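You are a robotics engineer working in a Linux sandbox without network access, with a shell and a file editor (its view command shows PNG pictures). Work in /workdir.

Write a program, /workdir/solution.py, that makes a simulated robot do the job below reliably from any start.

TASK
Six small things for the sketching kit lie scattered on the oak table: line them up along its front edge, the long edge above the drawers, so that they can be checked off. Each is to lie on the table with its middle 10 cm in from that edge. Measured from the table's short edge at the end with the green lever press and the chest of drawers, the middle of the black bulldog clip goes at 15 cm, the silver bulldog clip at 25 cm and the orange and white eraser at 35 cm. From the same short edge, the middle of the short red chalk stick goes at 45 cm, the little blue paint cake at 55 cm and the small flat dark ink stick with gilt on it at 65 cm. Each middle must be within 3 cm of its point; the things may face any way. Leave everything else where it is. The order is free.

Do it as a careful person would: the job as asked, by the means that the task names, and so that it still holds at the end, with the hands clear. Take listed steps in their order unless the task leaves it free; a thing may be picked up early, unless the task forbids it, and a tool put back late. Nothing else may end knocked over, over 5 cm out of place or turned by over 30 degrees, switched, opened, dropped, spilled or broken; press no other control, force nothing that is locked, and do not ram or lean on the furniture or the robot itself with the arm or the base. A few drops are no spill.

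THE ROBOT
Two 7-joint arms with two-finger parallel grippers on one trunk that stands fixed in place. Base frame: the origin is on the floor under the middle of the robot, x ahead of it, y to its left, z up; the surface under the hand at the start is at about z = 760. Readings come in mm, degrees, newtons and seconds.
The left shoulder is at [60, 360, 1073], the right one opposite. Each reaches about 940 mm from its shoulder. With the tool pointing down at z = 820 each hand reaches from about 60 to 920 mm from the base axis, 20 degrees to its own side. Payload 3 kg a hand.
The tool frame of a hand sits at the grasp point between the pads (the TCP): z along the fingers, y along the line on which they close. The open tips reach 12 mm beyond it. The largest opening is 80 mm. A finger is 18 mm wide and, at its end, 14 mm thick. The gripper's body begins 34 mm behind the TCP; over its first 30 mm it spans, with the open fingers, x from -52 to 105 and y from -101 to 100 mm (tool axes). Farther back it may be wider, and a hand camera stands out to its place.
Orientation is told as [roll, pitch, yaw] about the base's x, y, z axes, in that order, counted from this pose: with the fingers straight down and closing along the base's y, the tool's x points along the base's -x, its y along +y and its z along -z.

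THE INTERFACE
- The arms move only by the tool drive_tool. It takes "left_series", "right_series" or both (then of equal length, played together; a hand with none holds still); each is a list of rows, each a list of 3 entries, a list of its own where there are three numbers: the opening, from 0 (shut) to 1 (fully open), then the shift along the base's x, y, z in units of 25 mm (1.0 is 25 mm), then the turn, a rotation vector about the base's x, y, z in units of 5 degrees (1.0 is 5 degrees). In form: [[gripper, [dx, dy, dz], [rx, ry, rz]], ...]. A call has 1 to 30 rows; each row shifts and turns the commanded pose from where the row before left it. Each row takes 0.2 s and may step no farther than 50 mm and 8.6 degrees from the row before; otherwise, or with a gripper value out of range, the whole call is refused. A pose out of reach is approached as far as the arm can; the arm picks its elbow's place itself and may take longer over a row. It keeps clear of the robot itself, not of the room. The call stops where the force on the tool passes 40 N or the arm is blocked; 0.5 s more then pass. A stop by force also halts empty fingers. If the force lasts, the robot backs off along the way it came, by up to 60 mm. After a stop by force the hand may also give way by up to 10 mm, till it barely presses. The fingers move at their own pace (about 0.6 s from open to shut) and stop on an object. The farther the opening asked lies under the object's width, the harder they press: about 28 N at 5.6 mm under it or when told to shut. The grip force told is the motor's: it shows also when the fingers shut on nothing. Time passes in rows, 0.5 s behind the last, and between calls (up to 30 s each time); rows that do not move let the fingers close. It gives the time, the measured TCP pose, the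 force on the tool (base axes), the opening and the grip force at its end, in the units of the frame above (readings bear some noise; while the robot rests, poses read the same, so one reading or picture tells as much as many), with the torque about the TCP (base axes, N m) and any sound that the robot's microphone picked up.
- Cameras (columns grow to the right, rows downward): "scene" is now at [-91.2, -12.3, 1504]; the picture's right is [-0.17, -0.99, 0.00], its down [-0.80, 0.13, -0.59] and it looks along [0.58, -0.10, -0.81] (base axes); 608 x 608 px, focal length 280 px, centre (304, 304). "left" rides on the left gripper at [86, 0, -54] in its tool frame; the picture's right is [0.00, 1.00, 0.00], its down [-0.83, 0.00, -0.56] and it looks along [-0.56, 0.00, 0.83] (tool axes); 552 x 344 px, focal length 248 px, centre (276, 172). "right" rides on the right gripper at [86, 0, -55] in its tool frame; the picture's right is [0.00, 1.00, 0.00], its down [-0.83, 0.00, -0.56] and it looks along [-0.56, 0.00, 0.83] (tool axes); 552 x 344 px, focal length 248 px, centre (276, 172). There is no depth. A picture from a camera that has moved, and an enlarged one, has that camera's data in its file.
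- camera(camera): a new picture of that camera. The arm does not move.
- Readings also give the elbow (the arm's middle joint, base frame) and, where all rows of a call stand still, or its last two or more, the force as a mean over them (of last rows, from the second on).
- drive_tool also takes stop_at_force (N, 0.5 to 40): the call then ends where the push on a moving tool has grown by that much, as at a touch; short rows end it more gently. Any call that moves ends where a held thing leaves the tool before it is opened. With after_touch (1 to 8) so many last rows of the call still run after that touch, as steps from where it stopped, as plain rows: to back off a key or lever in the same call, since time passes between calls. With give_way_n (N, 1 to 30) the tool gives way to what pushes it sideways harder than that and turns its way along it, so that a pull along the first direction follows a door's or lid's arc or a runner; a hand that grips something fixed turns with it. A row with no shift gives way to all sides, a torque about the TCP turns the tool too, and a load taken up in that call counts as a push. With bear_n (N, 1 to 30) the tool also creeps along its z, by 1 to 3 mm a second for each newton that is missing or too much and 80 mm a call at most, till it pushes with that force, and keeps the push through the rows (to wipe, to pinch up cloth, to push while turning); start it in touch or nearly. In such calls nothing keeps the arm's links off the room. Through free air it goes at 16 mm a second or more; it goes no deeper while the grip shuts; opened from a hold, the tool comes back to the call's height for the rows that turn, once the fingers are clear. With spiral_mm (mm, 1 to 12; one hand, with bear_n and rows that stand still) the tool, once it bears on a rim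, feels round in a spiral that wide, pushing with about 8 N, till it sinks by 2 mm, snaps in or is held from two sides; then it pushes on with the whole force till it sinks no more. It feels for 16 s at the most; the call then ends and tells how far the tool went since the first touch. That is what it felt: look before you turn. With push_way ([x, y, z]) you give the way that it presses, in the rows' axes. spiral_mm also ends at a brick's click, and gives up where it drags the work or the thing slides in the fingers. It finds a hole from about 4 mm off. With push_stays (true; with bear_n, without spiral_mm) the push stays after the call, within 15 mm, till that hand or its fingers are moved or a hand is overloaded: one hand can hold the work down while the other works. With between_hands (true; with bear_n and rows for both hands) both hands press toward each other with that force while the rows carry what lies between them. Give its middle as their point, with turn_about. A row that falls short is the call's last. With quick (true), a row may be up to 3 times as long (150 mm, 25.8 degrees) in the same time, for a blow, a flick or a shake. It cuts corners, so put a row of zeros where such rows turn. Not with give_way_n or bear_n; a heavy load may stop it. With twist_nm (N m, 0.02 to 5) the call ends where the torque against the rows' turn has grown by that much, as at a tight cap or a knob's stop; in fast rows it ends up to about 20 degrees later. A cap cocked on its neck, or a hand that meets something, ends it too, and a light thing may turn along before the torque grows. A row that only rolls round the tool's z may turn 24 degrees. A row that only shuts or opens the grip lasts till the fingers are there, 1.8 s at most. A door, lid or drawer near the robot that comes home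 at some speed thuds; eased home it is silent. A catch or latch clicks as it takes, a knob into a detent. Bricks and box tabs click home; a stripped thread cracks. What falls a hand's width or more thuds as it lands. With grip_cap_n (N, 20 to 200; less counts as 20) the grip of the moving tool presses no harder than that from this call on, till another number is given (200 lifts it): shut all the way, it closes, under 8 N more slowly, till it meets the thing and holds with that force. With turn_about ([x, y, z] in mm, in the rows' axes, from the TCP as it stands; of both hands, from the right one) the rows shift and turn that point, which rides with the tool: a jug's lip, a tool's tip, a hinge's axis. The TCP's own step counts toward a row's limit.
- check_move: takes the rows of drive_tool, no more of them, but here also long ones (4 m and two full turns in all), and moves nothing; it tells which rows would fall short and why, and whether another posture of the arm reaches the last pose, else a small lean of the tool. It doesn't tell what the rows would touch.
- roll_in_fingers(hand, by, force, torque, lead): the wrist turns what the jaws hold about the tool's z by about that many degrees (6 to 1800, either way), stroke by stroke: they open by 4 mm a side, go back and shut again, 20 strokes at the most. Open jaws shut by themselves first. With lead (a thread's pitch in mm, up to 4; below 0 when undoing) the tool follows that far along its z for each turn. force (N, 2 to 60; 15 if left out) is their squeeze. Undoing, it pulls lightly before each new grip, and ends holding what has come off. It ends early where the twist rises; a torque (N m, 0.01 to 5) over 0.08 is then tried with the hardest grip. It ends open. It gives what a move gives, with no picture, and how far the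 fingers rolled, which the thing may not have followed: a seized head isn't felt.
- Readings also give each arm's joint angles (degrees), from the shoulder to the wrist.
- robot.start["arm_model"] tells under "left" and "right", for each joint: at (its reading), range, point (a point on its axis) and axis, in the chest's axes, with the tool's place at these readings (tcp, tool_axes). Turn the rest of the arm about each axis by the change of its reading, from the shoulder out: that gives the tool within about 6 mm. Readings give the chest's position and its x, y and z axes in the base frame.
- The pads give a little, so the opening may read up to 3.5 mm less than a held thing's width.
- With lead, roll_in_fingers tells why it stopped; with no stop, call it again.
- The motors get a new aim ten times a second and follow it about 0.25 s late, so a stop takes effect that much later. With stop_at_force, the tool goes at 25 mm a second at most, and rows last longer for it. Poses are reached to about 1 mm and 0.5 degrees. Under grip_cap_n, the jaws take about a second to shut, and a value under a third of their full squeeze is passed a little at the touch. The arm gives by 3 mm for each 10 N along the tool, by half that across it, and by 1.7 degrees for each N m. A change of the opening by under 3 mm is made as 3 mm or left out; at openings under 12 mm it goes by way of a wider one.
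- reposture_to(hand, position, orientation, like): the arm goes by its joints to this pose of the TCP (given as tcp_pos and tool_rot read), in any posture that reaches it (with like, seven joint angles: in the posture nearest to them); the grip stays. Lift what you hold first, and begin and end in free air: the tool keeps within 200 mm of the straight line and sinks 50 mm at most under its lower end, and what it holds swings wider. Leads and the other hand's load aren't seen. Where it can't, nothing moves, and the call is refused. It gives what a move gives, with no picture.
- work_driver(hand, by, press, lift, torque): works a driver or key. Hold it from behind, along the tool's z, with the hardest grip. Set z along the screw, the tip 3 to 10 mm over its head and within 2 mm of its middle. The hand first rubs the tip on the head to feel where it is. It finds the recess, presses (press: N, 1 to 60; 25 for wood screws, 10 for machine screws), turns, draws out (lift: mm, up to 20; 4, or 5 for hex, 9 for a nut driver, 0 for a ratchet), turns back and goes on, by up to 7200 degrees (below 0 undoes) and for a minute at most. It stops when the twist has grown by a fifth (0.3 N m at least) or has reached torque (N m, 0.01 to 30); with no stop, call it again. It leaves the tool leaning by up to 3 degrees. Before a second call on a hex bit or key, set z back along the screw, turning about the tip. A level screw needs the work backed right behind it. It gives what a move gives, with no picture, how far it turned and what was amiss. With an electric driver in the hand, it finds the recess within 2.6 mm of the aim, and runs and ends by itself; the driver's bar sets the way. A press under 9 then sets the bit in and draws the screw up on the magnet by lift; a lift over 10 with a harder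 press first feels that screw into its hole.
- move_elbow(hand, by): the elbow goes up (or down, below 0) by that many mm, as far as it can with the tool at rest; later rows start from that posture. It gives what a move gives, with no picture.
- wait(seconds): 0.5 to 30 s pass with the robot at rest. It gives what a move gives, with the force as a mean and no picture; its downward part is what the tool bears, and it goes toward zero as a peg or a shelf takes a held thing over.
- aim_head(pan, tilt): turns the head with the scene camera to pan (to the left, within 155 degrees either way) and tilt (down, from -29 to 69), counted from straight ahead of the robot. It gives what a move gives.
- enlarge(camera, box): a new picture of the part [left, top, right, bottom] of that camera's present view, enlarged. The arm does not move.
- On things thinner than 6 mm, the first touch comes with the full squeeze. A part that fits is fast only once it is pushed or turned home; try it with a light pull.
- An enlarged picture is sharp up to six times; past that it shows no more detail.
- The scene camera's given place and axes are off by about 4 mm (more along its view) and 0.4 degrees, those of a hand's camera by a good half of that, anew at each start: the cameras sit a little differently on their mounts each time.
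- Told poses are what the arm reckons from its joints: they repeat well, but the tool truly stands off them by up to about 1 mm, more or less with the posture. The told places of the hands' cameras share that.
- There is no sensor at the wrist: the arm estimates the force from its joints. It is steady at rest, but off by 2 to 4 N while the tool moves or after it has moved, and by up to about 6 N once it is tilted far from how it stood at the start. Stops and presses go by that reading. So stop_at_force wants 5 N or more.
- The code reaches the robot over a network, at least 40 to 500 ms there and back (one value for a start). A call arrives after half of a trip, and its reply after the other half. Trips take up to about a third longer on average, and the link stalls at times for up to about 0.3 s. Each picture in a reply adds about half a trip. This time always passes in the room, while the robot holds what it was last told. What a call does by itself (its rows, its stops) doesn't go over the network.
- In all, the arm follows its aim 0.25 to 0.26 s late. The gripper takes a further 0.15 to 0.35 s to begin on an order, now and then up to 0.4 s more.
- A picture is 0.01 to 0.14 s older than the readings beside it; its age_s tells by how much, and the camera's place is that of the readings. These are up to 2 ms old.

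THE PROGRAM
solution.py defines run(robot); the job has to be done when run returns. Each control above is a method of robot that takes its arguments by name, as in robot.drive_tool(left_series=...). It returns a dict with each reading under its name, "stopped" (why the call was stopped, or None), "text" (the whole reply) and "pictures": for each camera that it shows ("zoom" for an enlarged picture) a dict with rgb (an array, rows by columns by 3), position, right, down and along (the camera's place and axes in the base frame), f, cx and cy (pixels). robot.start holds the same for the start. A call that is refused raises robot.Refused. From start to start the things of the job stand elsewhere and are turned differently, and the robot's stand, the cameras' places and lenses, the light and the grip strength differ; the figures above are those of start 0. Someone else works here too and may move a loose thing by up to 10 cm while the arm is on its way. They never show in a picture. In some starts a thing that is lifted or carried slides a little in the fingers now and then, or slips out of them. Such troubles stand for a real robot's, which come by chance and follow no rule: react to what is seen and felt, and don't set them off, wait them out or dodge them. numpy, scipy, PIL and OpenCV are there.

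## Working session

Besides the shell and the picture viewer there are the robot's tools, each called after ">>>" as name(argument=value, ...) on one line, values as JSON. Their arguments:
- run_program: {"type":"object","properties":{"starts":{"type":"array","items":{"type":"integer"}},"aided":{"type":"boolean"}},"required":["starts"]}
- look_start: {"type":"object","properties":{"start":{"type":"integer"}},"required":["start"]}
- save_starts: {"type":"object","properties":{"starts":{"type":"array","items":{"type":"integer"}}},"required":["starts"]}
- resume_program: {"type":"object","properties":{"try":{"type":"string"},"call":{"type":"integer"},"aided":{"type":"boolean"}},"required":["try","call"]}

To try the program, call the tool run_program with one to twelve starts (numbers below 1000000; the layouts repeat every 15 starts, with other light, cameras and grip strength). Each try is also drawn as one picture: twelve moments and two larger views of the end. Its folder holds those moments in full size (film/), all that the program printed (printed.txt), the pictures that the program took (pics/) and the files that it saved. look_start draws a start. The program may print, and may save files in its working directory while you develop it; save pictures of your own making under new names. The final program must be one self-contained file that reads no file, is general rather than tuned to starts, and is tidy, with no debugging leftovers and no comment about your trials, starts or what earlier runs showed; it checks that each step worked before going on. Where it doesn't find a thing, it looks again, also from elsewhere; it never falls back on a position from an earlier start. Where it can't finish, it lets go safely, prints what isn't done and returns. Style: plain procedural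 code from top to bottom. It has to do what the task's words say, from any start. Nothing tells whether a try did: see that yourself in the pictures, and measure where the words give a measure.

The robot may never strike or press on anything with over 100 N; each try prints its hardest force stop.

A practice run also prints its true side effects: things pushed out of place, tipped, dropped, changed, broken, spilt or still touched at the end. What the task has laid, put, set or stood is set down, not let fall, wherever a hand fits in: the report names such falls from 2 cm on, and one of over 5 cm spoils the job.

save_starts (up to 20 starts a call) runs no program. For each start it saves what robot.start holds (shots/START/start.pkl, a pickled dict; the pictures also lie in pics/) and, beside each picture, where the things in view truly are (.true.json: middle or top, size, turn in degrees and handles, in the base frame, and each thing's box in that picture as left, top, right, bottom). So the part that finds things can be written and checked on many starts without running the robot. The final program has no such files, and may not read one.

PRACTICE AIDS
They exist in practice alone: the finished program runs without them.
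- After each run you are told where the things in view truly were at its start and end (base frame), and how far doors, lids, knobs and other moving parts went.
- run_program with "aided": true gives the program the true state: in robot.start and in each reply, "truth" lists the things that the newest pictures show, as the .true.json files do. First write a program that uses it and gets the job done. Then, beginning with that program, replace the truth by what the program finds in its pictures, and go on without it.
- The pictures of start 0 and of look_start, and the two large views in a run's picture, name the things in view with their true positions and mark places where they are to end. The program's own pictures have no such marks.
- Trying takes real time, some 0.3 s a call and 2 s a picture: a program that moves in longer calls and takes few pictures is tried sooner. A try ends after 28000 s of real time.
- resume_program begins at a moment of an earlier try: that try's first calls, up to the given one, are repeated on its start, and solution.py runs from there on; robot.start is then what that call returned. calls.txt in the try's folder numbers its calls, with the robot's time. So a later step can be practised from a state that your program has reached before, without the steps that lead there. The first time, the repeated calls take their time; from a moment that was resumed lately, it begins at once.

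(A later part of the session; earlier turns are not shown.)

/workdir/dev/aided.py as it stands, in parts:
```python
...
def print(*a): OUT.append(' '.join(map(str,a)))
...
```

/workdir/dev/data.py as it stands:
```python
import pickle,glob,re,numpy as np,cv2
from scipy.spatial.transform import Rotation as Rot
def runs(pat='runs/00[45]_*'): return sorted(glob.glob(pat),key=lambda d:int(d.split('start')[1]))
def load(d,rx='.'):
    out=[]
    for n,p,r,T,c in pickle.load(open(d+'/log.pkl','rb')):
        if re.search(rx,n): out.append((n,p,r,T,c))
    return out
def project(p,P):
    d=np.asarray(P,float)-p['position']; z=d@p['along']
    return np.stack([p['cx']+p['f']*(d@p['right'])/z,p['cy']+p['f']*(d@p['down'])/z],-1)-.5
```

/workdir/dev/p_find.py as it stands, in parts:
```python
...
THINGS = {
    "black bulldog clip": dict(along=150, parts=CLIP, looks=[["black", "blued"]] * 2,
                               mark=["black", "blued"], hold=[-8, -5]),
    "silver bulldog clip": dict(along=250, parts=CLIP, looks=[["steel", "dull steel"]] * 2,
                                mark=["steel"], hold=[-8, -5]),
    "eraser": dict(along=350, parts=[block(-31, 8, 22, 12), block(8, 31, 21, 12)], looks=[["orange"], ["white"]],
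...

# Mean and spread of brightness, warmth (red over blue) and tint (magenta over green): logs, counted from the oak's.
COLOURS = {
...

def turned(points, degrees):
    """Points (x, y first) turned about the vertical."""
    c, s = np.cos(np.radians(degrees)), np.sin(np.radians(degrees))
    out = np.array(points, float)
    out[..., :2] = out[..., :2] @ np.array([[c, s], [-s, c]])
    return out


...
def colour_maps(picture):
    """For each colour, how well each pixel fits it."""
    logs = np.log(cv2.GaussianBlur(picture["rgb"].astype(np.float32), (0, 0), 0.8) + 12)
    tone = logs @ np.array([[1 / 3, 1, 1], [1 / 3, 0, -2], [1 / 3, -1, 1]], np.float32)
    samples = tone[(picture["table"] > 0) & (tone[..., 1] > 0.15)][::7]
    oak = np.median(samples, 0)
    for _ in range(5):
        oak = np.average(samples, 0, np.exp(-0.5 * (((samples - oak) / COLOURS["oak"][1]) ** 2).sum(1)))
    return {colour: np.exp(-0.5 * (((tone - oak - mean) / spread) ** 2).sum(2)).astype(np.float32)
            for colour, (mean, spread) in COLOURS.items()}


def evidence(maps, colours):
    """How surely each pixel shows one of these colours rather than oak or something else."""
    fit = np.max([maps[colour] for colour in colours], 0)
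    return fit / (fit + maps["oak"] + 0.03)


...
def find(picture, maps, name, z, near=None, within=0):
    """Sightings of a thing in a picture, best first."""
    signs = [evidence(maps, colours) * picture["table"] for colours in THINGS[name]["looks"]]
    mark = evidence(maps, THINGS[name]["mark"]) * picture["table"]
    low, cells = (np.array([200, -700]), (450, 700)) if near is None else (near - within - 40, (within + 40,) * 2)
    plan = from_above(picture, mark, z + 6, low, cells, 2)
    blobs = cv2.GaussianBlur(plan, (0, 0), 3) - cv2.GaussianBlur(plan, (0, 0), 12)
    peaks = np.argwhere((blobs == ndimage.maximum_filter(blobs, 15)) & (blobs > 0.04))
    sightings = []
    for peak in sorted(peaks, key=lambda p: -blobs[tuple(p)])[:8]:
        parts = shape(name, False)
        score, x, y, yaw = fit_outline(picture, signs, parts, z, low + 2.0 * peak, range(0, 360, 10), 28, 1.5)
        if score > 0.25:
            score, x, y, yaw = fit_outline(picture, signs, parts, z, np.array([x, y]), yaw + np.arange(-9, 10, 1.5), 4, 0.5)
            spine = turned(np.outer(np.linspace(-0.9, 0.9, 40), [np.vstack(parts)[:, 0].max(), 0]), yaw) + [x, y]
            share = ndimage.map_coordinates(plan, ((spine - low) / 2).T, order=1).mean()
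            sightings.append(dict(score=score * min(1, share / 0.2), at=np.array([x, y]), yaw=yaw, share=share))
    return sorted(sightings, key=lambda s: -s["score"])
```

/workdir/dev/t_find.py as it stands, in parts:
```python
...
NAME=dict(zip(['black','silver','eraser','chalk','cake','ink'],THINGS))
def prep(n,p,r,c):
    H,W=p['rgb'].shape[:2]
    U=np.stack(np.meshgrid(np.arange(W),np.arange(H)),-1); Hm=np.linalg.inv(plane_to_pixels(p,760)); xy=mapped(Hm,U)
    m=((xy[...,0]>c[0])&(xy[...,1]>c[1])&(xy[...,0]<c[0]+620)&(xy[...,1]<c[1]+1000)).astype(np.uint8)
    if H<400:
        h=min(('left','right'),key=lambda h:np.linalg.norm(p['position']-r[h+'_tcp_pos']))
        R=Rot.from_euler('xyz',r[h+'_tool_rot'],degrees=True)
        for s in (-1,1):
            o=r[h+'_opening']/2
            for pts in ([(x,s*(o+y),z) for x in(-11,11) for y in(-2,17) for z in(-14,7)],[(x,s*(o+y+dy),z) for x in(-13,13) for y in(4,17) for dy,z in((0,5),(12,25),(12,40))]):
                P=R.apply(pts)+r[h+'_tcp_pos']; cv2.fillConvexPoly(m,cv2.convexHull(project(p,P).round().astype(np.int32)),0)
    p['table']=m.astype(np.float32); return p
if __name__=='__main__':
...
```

View /workdir/view/t.png

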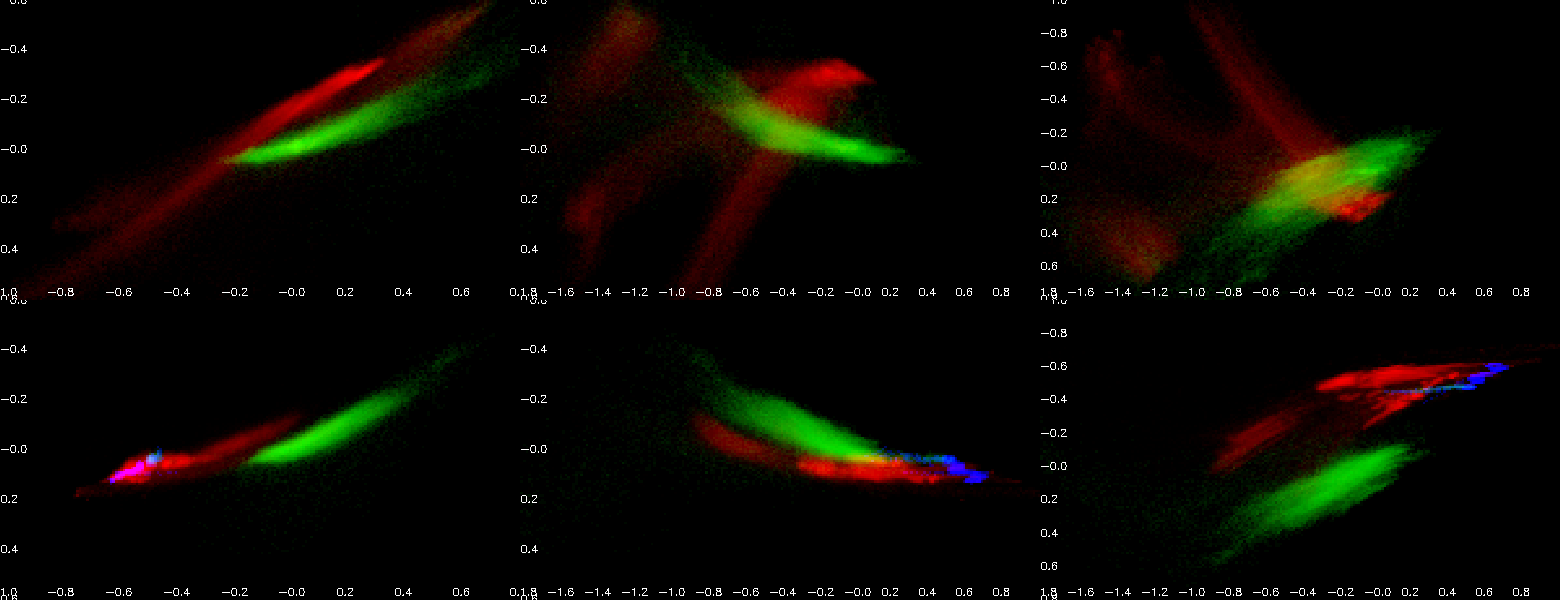

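```bash
cd /workdir; cat > dev/gmm.py <<'E'
import sys; sys.path.insert(0,'dev')
from t_find import *
AX=np.array([[1/3,1+.12/3,.4/3],[1/3,-1+.12/3,1+.4/3],[1/3,.12/3,-1+.4/3]],np.float32)
def tone_of(p):
    logs=np.log(cv2.GaussianBlur(p["rgb"].astype(np.float32),(0,0),0.8)+12)
    tone=logs@AX
    s=tone[(p['table']>0)&(logs[...,0]-logs[...,2]>.15)][::7]; oak=np.median(s,0)
    for _ in range(5): oak=np.average(s,0,np.exp(-.5*(((s-oak)/(.35,.04,.07))**2).sum(1)))
    return tone-oak
def gmm(X,K):
    rng=np.random.default_rng(0); X=X[rng.choice(len(X),30000)]; best=None
    for t in range(4):
        mu=X[rng.choice(len(X),K)]; sd=np.tile(X.std(0),(K,1)); pi=np.ones(K)/K
        for _ in range(50):
            P=pi*np.exp(-.5*(((X[:,None]-mu)/sd)**2).sum(2))/sd.prod(1); tot=P.sum(1,keepdims=True)+.02; R=P/tot
            n=R.sum(0); pi=n/len(X); mu=R.T@X/n[:,None]; sd=np.sqrt((R[...,None]*(X[:,None]-mu)**2).sum(0)/n[:,None]+1e-4)
        ll=np.log(tot).mean()
        if best is None or ll>best[0]: best=(ll,pi,mu,sd)
    for a,b,c in zip(*best[1:]): print('    %.2f'%a,b.round(2),c.round(2))
O=[]
for k,K in (('black',2),('silver',2),('eraser',3),('chalk',3),('cake',1),('ink',5)):
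  I=[]
  for d in runs():
    for n,p,r,T,c in load(d,f'_{k}_(st[23]|stz[23]|hovz|putz)'):
        prep(n,p,r,c); s=find(p,colour_maps(p),NAME[k],760,T[k][0][:2],10)
        if not s: continue
        s=s[0]; m=np.zeros(p['table'].shape,np.uint8)
        for part in THINGS[NAME[k]]['parts']: cv2.fillConvexPoly(m,cv2.convexHull(project(p,turned(part,s['yaw'])+[*s['at'],760]).round().astype(np.int32)),1)
        t=tone_of(p); E=np.ones((3,3)); x=t[cv2.erode(m,E,iterations=2)>0]
        if len(x): I.append(x[np.random.choice(len(x),1000)])
        O.append(t[(cv2.dilate(m,E,iterations=20)-cv2.dilate(m,E,iterations=4))>0][::9])
  print(k); gmm(np.concatenate(I),K)
print('oak'); gmm(np.concatenate(O),1); print(); gmm(np.concatenate(O),2)
E
python3 dev/gmm.py
```

```text
black
    0.50 [-2.   -0.42 -1.27] [0.18 0.07 0.09]
    0.46 [-1.65 -0.22 -0.77] [0.19 0.06 0.17]
silver
    0.54 [ 0.22 -0.18 -0.18] [0.17 0.02 0.04]
    0.45 [-0.13 -0.22 -0.31] [0.27 0.03 0.05]
eraser
    0.43 [-0.23  0.33  0.9 ] [0.05 0.01 0.11]
    0.35 [ 0.57 -0.17 -0.1 ] [0.08 0.01 0.03]
    0.17 [-0.3   0.31  0.74] [0.23 0.03 0.31]
chalk
    0.23 [-0.44  0.48 -0.16] [0.06 0.03 0.04]
    0.30 [ 0.23  0.03 -0.18] [0.15 0.08 0.04]
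    0.43 [-0.34  0.27 -0.3 ] [0.25 0.11 0.09]
cake
    0.92 [-0.37 -0.83 -1.13] [0.15 0.18 0.12]
ink
    0.31 [-0.32 -0.11 -0.07] [0.11 0.02 0.09]
    0.22 [-0.05 -0.05  0.23] [0.07 0.01 0.03]
    0.15 [-0.16 -0.07  0.14] [0.08 0.02 0.04]
    0.19 [-1.1  -0.16 -0.44] [0.28 0.08 0.36]
    0.13 [-0.57 -0.15 -0.38] [0.12 0.03 0.14]
oak
    0.95 [-0.17  0.   -0.02] [0.2  0.03 0.05]

    0.87 [-0.14 -0.   -0.02] [0.17 0.03 0.05]
    0.12 [-0.63  0.01  0.02] [0.38 0.05 0.13]
```

```bash
cd /workdir; python3 - <<'E'
s=open('dev/p_find.py').read()
a=s.index('# Mean and spread'); b=s.index('def turned')
s=s[:a]+'''# Log RGB to brightness, redness and yellowness, sheared so that shade on the oak changes only the brightness.
TONE = np.array([[0.333, 1.04, 0.133], [0.333, -0.96, 1.133], [0.333, 0.04, -0.867]], np.float32)

# Mean and spread of each colour's tone, counted from that of the oak in the same picture.
COLOURS = {
    "oak": ((-0.1, 0.0, 0.0), (0.4, 0.038, 0.07)),
    "paper": ((0.58, -0.16, -0.08), (0.12, 0.04, 0.06)),
    "black": ((-1.8, -0.32, -1.0), (0.4, 0.17, 0.38)),
    "blued": ((-0.8, -0.37, -0.9), (0.35, 0.08, 0.2)),
    "steel": ((0.2, -0.19, -0.19), (0.33, 0.045, 0.09)),
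    "dull steel": ((-0.45, -0.23, -0.36), (0.33, 0.05, 0.1)),
    "orange": ((-0.25, 0.33, 0.8), (0.33, 0.08, 0.3)),
    "white": ((0.45, -0.17, -0.12), (0.3, 0.05, 0.1)),
    "red": ((-0.42, 0.42, -0.18), (0.25, 0.12, 0.1)),
    "pink": ((0.12, 0.09, -0.21), (0.25, 0.09, 0.06)),
    "dark red": ((-0.55, 0.22, -0.4), (0.45, 0.14, 0.15)),
    "blue": ((-0.37, -0.83, -1.13), (0.33, 0.28, 0.24)),
    "gilt": ((-0.1, -0.06, 0.19), (0.2, 0.03, 0.08)),
    "dull gilt": ((-0.38, -0.125, -0.12), (0.22, 0.035, 0.2)),
    "soot": ((-1.1, -0.19, -0.45), (0.42, 0.09, 0.45)),
}


'''+s[b:]
a=s.index('    tone = logs @'); b=s.index('def evidence')
s=s[:a]+'''    tone = logs @ TONE
    samples = tone[picture["seen"] & (logs[..., 0] - logs[..., 2] > 0.15)][::7]
    oak = np.median(samples, 0)
    for _ in range(5):
        oak = np.average(samples, 0, np.exp(-0.5 * (((samples - oak) / COLOURS["oak"][1]) ** 2).sum(1)))
    tone -= oak
    maps = {colour: np.exp(-0.5 * (((tone - np.float32(mean)) / np.float32(spread)) ** 2).sum(2))
            for colour, (mean, spread) in COLOURS.items()}
    # Paper has the colour of bright steel, but comes in sheets much larger than a clip.
    _, labels, stats, _ = cv2.connectedComponentsWithStats((maps["paper"] > 0.1).astype(np.uint8))
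    mm_per_pixel = (picture["position"][2] - 760) / -picture["along"][2] / picture["f"]
    sheets = (labels > 0) & (stats[labels, cv2.CC_STAT_AREA] * mm_per_pixel ** 2 > 2500)
    maps["steel"] *= ~ndimage.binary_dilation(sheets, iterations=3)
    return maps


'''+s[b:]
s=s.replace('''[evidence(maps, colours) * picture["table"] for''','''[(evidence(maps, colours) - 0.4) * picture["seen"] for''').replace('picture["table"]','picture["seen"]').replace('[:8]:','[:10]:')
open('dev/p_find.py','w').write(s)
t=open('dev/t_find.py').read()
t=t.replace("p['table']=m.astype(np.float32)","p['table']=p['seen']=m>0").replace("xy[...,0]>c[0])&(xy[...,1]>c[1])","xy[...,0]>c[0]-15)&(xy[...,1]>c[1]-15)")
open('dev/t_find.py','w').write(t)
E
export OMP_NUM_THREADS=1; (python3 dev/t_find.py '_stz|_hovz|_putz|^sv_scene_z' 0 1 > /tmp/a.txt &  python3 dev/t_find.py '^sv_(left|right)(2|_z)' 0 1 > /tmp/b.txt; wait); cat /tmp/a.txt /tmp/b.txt
```

```text
black 61 score [0.75 0.76 0.85 0.93] err [5.  6.  1.5] [14.5 13.   3.5] [(0.75, 't7sv_scene_z0'), (0.75, 't7sv_scene_z1')]
     FP [(0.5, [526, 168], 't6sv_scene_z1'), (0.5, [526, 168], 't6sv_scene_z0'), (0.5, [514, 168], 't7sv_scene_z0')]
silver 52 score [0.77 0.79 0.88 0.91] err [4.   4.45 1.5 ] [18.  14.   1.5] [(0.77, 't7sv_scene_z0'), (0.77, 't72_silver_hovz0')]
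     FP [(0.6, [258, 464], 't3sv_scene_z2'), (0.6, [223, 540], 't7sv_scene_z2'), (0.59, [240, 510], 't4sv_scene_z2')]
eraser 60 score [0.68 0.7  0.8  0.89] err [4.5  5.55 1.5 ] [11.5 10.   1.5] [(0.68, 't63_eraser_hovz0'), (0.68, 't23_eraser_hovz0')]
     FP [(0.33, [502, 715], 't9sv_scene_z1'), (0.32, [516, 885], 't6sv_scene_z2'), (0.32, [513, 732], 't6sv_scene_z1')]
chalk 62 score [0.55 0.61 0.75 0.82] err [6.  6.5 1.5] [14.5 11.   1.5] [(0.55, 't1sv_scene_z2'), (0.55, 't1sv_scene_z1')]
     FP [(0.51, [374, 776], 't1sv_scene_z2'), (0.5, [372, 782], 't5sv_scene_z2'), (0.5, [372, 782], 't5sv_scene_z2')]
cake 62 score [0.7  0.75 0.82 0.87] err [5.  7.5 3. ] [10. 11.  4.] [(0.7, '105_cake_hovz0'), (0.71, 't35_cake_hovz0')]
     FP [(0.46, [302, 264], '12sv_scene_z1'), (0.46, [302, 264], '12sv_scene_z0'), (0.45, [284, 256], 't8sv_scene_z0')]
ink 116 score [0.54 0.6  0.73 0.82] err [3.75 5.5  1.5 ] [13.5 11.5  3. ] [(0.54, 't06_ink_stz3'), (0.57, 't06_ink_stz0')]
     FP [(0.39, [514, 810], 't6sv_scene_z2'), (0.38, [499, 806], 't5sv_scene_z1'), (0.38, [497, 784], 't3sv_scene_z1')]
243.14893007278442
black 41 score [0.71 0.72 0.8  0.88] err [3.  4.5 2. ] [4.  5.  2.5] [(0.71, 't2sv_right2'), (0.71, '10sv_left2')]
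     FP [(0.48, [504, 174], '11sv_right_z3'), (0.48, [470, 126], '10sv_left_z2'), (0.48, [470, 126], '10sv_left_z2')]
silver 21 score [0.55 0.65 0.78 0.86] err [4.  2.5 1.5] [4.  5.  2.5] [(0.55, 't8sv_right2'), (0.65, 't8sv_right_z2')]
     FP [(0.63, [386, 258], 't0sv_left2'), (0.63, [386, 258], 't0sv_left2'), (0.6, [272, 373], 't3sv_left2')]
eraser 42 score [0.53 0.56 0.67 0.8 ] err [3.5  5.45 1.5 ] [4.5 6.5 3. ] [(0.53, 't2sv_right2'), (0.56, 't5sv_left2')]
     FP [(0.35, [496, 725], '11sv_left_z3'), (0.34, [504, 726], 't2sv_left_z3'), (0.34, [502, 726], 't5sv_left_z3')]
chalk 46 score [0.41 0.45 0.64 0.77] err [3.75 4.   1.5 ] [4.5 4.5 4.5] [(0.41, 't3sv_left2'), (0.42, 't1sv_left2')]
     FP [(0.62, [370, 774], '10sv_left_z3'), (0.58, [369, 775], '10sv_left2'), (0.57, [370, 774], 't4sv_left2')]
cake 31 score [0.59 0.65 0.76 0.84] err [3.5 3.5 4. ] [5.  5.  5.5] [(0.59, 't6sv_right2'), (0.64, 't6sv_right_z3')]
     FP [(0.51, [299, 262], 't6sv_left_z2'), (0.49, [306, 252], 't2sv_left_z2'), (0.49, [301, 254], 't0sv_left_z2')]
ink 28 score [0.49 0.54 0.64 0.76] err [4.  4.  1.5] [5.5 5.5 4. ] [(0.49, 't2sv_left2'), (0.54, 't3sv_left2')]
     FP [(0.27, [499, 805], 't2sv_left2'), (0.27, [494, 802], 't5sv_left2'), (0.26, [447, 121], 't2sv_left2')]
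267.91913509368896
```

```bash
cd /workdir && ls -la . dev runs view 2>/dev/null | head -120 && cat dev/aided.py
```

```text
.:
total 40
drwxr-xr-x  8 agent agent 4096 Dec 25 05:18 .
drwxr-xr-x 22 root  root  4096 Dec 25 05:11 ..
drwxr-xr-x  2 agent agent 4096 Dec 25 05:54 dev
drwxr-xr-x  2 agent agent 4096 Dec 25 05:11 pics
drwxr-xr-x 17 agent agent 4096 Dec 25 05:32 runs
drwxr-xr-x 17 agent agent 4096 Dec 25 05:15 shots
-rw-r--r--  1 agent agent 7563 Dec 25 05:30 solution.py
drwxr-xr-x  3 agent agent 4096 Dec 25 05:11 start0
drwxr-xr-x  2 agent agent 4096 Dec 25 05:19 view

dev:
total 80
drwxr-xr-x 2 agent agent 4096 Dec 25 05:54 .
drwxr-xr-x 8 agent agent 4096 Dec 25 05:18 ..
-rw-r--r-- 1 agent agent 7563 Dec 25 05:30 aided.py
-rw-r--r-- 1 agent agent 1041 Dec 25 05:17 base.py
-rw-r--r-- 1 agent agent  638 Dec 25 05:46 case.py
-rw-r--r-- 1 agent agent  643 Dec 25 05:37 crops.py
-rw-r--r-- 1 agent agent  512 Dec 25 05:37 data.py
-rw-r--r-- 1 agent agent 1899 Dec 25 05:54 gmm.py
-rw-r--r-- 1 agent agent  433 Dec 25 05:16 mont.py
-rw-r--r-- 1 agent agent 8567 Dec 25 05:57 p_find.py
-rw-r--r-- 1 agent agent 2082 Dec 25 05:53 scat.py
-rw-r--r-- 1 agent agent  709 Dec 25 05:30 show.py
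-rw-r--r-- 1 agent agent 1651 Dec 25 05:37 stats.py
-rw-r--r-- 1 agent agent  727 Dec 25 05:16 summ.py
-rw-r--r-- 1 agent agent 2803 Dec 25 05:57 t_find.py
-rw-r--r-- 1 agent agent  577 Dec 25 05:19 tile.py
-rw-r--r-- 1 agent agent 2039 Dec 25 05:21 tri.py

runs:
total 68
drwxr-xr-x 17 agent agent 4096 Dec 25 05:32 .
drwxr-xr-x  8 agent agent 4096 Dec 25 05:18 ..
drwxr-xr-x  4 agent agent 4096 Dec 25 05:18 002_start2
drwxr-xr-x  4 agent agent 4096 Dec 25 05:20 003_start2
drwxr-xr-x  4 agent agent 4096 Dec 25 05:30 004_start2
drwxr-xr-x  4 agent agent 4096 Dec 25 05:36 005_start0
drwxr-xr-x  4 agent agent 4096 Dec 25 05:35 005_start1
drwxr-xr-x  4 agent agent 4096 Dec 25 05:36 005_start10
drwxr-xr-x  4 agent agent 4096 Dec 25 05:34 005_start11
drwxr-xr-x  4 agent agent 4096 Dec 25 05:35 005_start12
drwxr-xr-x  4 agent agent 4096 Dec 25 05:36 005_start3
drwxr-xr-x  4 agent agent 4096 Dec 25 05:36 005_start4
drwxr-xr-x  4 agent agent 4096 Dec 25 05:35 005_start5
drwxr-xr-x  4 agent agent 4096 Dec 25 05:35 005_start6
drwxr-xr-x  4 agent agent 4096 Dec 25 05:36 005_start7
drwxr-xr-x  4 agent agent 4096 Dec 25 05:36 005_start8
drwxr-xr-x  4 agent agent 4096 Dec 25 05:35 005_start9

view:
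total 16140
drwxr-xr-x 2 agent agent    4096 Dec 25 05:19 .
drwxr-xr-x 8 agent agent    4096 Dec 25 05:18 ..
-rw-r--r-- 1 agent agent 3770482 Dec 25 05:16 m0.png
-rw-r--r-- 1 agent agent 3920391 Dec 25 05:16 m1.png
-rw-r--r-- 1 agent agent 4048582 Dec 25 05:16 m2.png
-rw-r--r-- 1 agent agent 2861290 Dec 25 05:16 m3.png
-rw-r--r-- 1 agent agent  235129 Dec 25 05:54 t.png
-rw-r--r-- 1 agent agent 1667969 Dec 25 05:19 t2.png
import numpy as np, cv2, pickle
from scipy.spatial.transform import Rotation as Rot
S={'truth':{}}
import builtins
OUT=[]
def print(*a): OUT.append(' '.join(map(str,a)))
LOG=[]
SIZE={'black':(44,32,22),'silver':(44,32,22),'eraser':(62,22,12),'chalk':(62,8,8),'cake':(24,16,8),'ink':(48,11,7)}
ALONG=dict(black=150,silver=250,eraser=350,chalk=450,cake=550,ink=650)
NAMES={'eraser':'eraser','red chalk':'chalk','cobalt blue cake':'cake','gilt ink stick':'ink'}
def truth(r):
    t=r.get('truth')
    if not t: return
    if isinstance(t,dict): t=t['things']
    T=S['truth']; clips=[]
    for x in t:
        if x['name'] in NAMES:
            k=NAMES[x['name']]; T[k]=(np.array(x['centre']),x['yaw']+(90 if k=='ink' else 0),x.get('tilt'))
        if x['name']=='bulldog clip': clips.append(x)
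        if x['name']=='oak table front strip': S['corner']=np.array(x['top'][:2])-[120,800]
    if len(clips)==2:
        for k,x in zip(('black','silver'),clips): T[k]=(np.array(x['centre']),x['yaw'],x.get('tilt'))
    elif clips and 'black' in T:
        x=clips[0]; k=S.get('held') if S.get('held') in('black','silver') and np.linalg.norm(np.array(x['centre'][:2])-pose(S['hand'])[0][:2])<30 else min(('black','silver'),key=lambda k:np.linalg.norm(T[k][0]-x['centre']))
        T[k]=(np.array(x['centre']),x['yaw'],x.get('tilt'))
def note(r):
    S['r']=r; truth(r); return r
def rot(rpy): return Rot.from_euler('xyz',rpy,degrees=True)
def pose(h): return np.array(S['r'][h+'_tcp_pos'],float), rot(S['r'][h+'_tool_rot'])
def rows_to(h,p,rpy,g,step=40,astep=7,n=1):
    p0,r0=pose(h); d=np.array(p,float)-p0; w=(rot(rpy)*r0.inv()).as_rotvec(degrees=True)
    n=int(max(n,np.ceil(np.linalg.norm(d)/step),np.ceil(np.linalg.norm(w)/astep)))
    return [[g,(d/n/25).tolist(),(w/n/5).tolist()] for _ in range(n)]
def go(robot,h,p,rpy,g=1.0,step=40,n=1,say=False,**k):
    r=note(robot.drive_tool(**{h+'_series':rows_to(h,p,rpy,g,step,n=n)},**k))
    e=np.array(r[h+'_tcp_pos'])-p
    if say or r['stopped'] or np.linalg.norm(e)>3: print('  go',h,np.round(p,1),np.round(rpy),'err',e.round(1),r[h+'_tool_rot'],r['stopped'],'F',r[h+'_wrist_force'],'open',r[h+'_opening'],r[h+'_grip_force'],r['t'])
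    return r
def keep(name,pic):
    LOG.append((name,pic,{k:v for k,v in S['r'].items() if k not in('pictures','truth','text')},dict(S['truth']),S.get('corner')))
def shot(robot,cam,name):
    r=robot.camera(camera=cam); truth(r); keep(name,r['pictures'][cam]); return r['pictures'][cam]
def proj(pic,P):
    d=np.array(P,float)-pic['position']; z=d@pic['along']
    return np.array([pic['cx']+pic['f']*(d@pic['right'])/z,pic['cy']+pic['f']*(d@pic['down'])/z])
def zoom(robot,cam,pic,P,k,name):
    u,v=proj(pic,P) if len(P)==3 else P; H,W=pic['rgb'].shape[:2]; w,h=W/k,H/k
    l=np.clip(u-w/2,0,W-w); t=np.clip(v-h/2,0,H-h)
    z=robot.enlarge(camera=cam,box=[int(l),int(t),int(l+w),int(t+h)]); truth(z); keep(name,z['pictures']['zoom'])
PARK={'left':[380,430,1080],'right':[380,-430,1080]}
def survey(robot,tag):
    for h,(x,y) in (('right',(440,-300)),('left',(580,200))):
        o='left' if h=='right' else 'right'
        go(robot,o,PARK[o],[0,0,0])
        for i,(dx,dy) in enumerate([(40,0),(0,40),(0,0)]):
            go(robot,h,[x+dx,y+dy,1100],[0,20,0]); pic=shot(robot,h,f'{tag}_{h}{i}')
        for i,c in enumerate([(138,86),(414,86),(138,258),(414,258)]): zoom(robot,h,pic,c,2,f'{tag}_{h}_z{i}')
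    go(robot,'left',PARK['left'],[0,0,0])
    note(robot.aim_head(pan=0,tilt=48)); pic=shot(robot,'scene',f'{tag}_scene')
    for i,P in enumerate([(550,-300,760),(550,0,760),(650,250,760)]): zoom(robot,'scene',pic,P,4,f'{tag}_scene_z{i}')
def run(robot):
    note(robot.start)
    for h in ('right','left'):
        p=pose(h)[0]; go(robot,h,[min(p[0],450),p[1],p[2]+40],[0,0,0])
    survey(robot,'sv')
    T=S['truth']; print(T,S['corner'])
    goal={k:S['corner']+[100,a] for k,a in ALONG.items()}
    todo=list(ALONG); tries=0
    while todo and tries<12:
        tries+=1
        k=max(todo,key=lambda k:min([70]+[np.linalg.norm(T[o][0][:2]-goal[k]) for o in todo if o!=k]))
        c,yaw,_=T[k]
        h='left' if c[1]+goal[k][1]>-60 else 'right'; o='left' if h=='right' else 'right'; S['hand']=h
        if np.linalg.norm(pose(o)[0]-PARK[o])>10: go(robot,o,PARK[o],[0,0,0])
        print(k,h,c,yaw)
        offs=[(0,35),(0,-35),(-35,0),(0,0)] if k=='ink' else [(0,35),(-35,0),(0,0)]
        for i,(dx,dy) in enumerate(offs):
            go(robot,h,[min(c[0]-15,820)+dx,c[1]+dy,910],[0,0,0]); pic=shot(robot,h,f'{tries}_{k}_st{i}')
            if k=='ink' or i==len(offs)-1: zoom(robot,h,pic,c,2,f'{tries}_{k}_stz{i}')
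        for again in range(3):
            c,yaw,_=T[k]; L,W,H=SIZE[k]; off=0; tilt=0; width=W; margin=12
            if k in('black','silver'): off=-8
            if k=='eraser' and abs(T['chalk'][0][0]-c[0])<45 and abs(T['chalk'][0][1]-c[1])<45: yaw+=90; width=L
            lo=-135 if h=='left' else -45
            if k in('black','silver'): lo=-90
            gy=(yaw-lo)%180+lo
            u,v=c[:2]-S['corner']
            at=c[:2]+off*np.array([np.cos(np.radians(T[k][1])),np.sin(np.radians(T[k][1]))])
            if k=='ink':
                gy=(yaw+90)%180-90
                if u>360: tilt=-20; margin=6; at=c[:2]-[np.clip(u-440,4,16),0]
            rpy=[0,tilt,gy]; g=(width+margin)/80
            go(robot,h,[at[0]-(20 if tilt else 0),at[1],835],rpy,g)
            pic=shot(robot,h,f'{tries}_{k}_hov{again}'); zoom(robot,h,pic,c,3,f'{tries}_{k}_hovz{again}')
            if np.linalg.norm(T[k][0]-c)<2: break
            print('MOVED',k,c,T[k])
        if k=='ink' and 722-(v+5.5)<20 and 370<u<470:
            go(robot,h,[*at,790],rpy,0,say=True)
            go(robot,h,[*at,772],rpy,0,step=2,say=True,stop_at_force=5)
            r=note(robot.drive_tool(**{h+'_series':[[0,[0,0,0],[0,0,0]]]*2+[[0,[0,-0.1,0],[0,0,0]]]*10},bear_n=5)); print('drag',r[h+'_tcp_pos'],r[h+'_wrist_force'],r['stopped'])
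            go(robot,h,pose(h)[0]+[0,0,50],rpy,0); shot(robot,h,f'{tries}_{k}_dragged'); print(T[k]); continue
        go(robot,h,[*at,800],rpy,g,say=True)
        r=go(robot,h,[*at,780],rpy,g,say=True,stop_at_force=8)
        r=go(robot,h,[*at,766],rpy,g,step=1.5,say=True,stop_at_force=5)
        z=pose(h)[0][2]+1.5
        go(robot,h,[*at,z],rpy,g,say=True)
        r=note(robot.drive_tool(**{h+'_series':[[0,[0,0,0],[0,0,0]]]},grip_cap_n=25)); print('  shut',r[h+'_tcp_pos'],r[h+'_opening'],r[h+'_grip_force'],r[h+'_wrist_force'],r['stopped'])
        S['held']=k
        r=go(robot,h,[*at,z+30],rpy,0,step=15,say=True); shot(robot,h,f'{tries}_{k}_held'); print('  held',T[k])
        d=rot([0,0,-gy]).apply([*(c[:2]-at),0])[:2]; to=goal[k]-d
        if not r['stopped']: r=go(robot,h,[*to,z+30],[0,tilt,0],0,step=25,say=True)
        if not r['stopped']:
            shot(robot,h,f'{tries}_{k}_carried'); print('  carried',T[k])
            r=go(robot,h,[*to,z],[0,tilt,0],0,step=5,say=True,stop_at_force=6)
        p,q=pose(h); e=q.as_euler('xyz',degrees=True)
        r=note(robot.drive_tool(**{h+'_series':[[g,[0,0,0],[0,0,0]]]})); print('  open',r[h+'_opening'])
        go(robot,h,p+[0,0,70],e,g,step=20)
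        pic=shot(robot,h,f'{tries}_{k}_put'); S['held']=None; zoom(robot,h,pic,T[k][0],3,f'{tries}_{k}_putz')
        print('  put',T[k],goal[k])
        if np.linalg.norm(T[k][0][:2]-goal[k])<15: todo.remove(k)
    survey(robot,'end')
    print({k:(T[k][0][:2]-goal[k]).tolist() for k in goal})
    pickle.dump(LOG,open('log.pkl','wb')); open('out.txt','w').write('\n'.join(OUT)); builtins.print(tries,OUT[-1])
```

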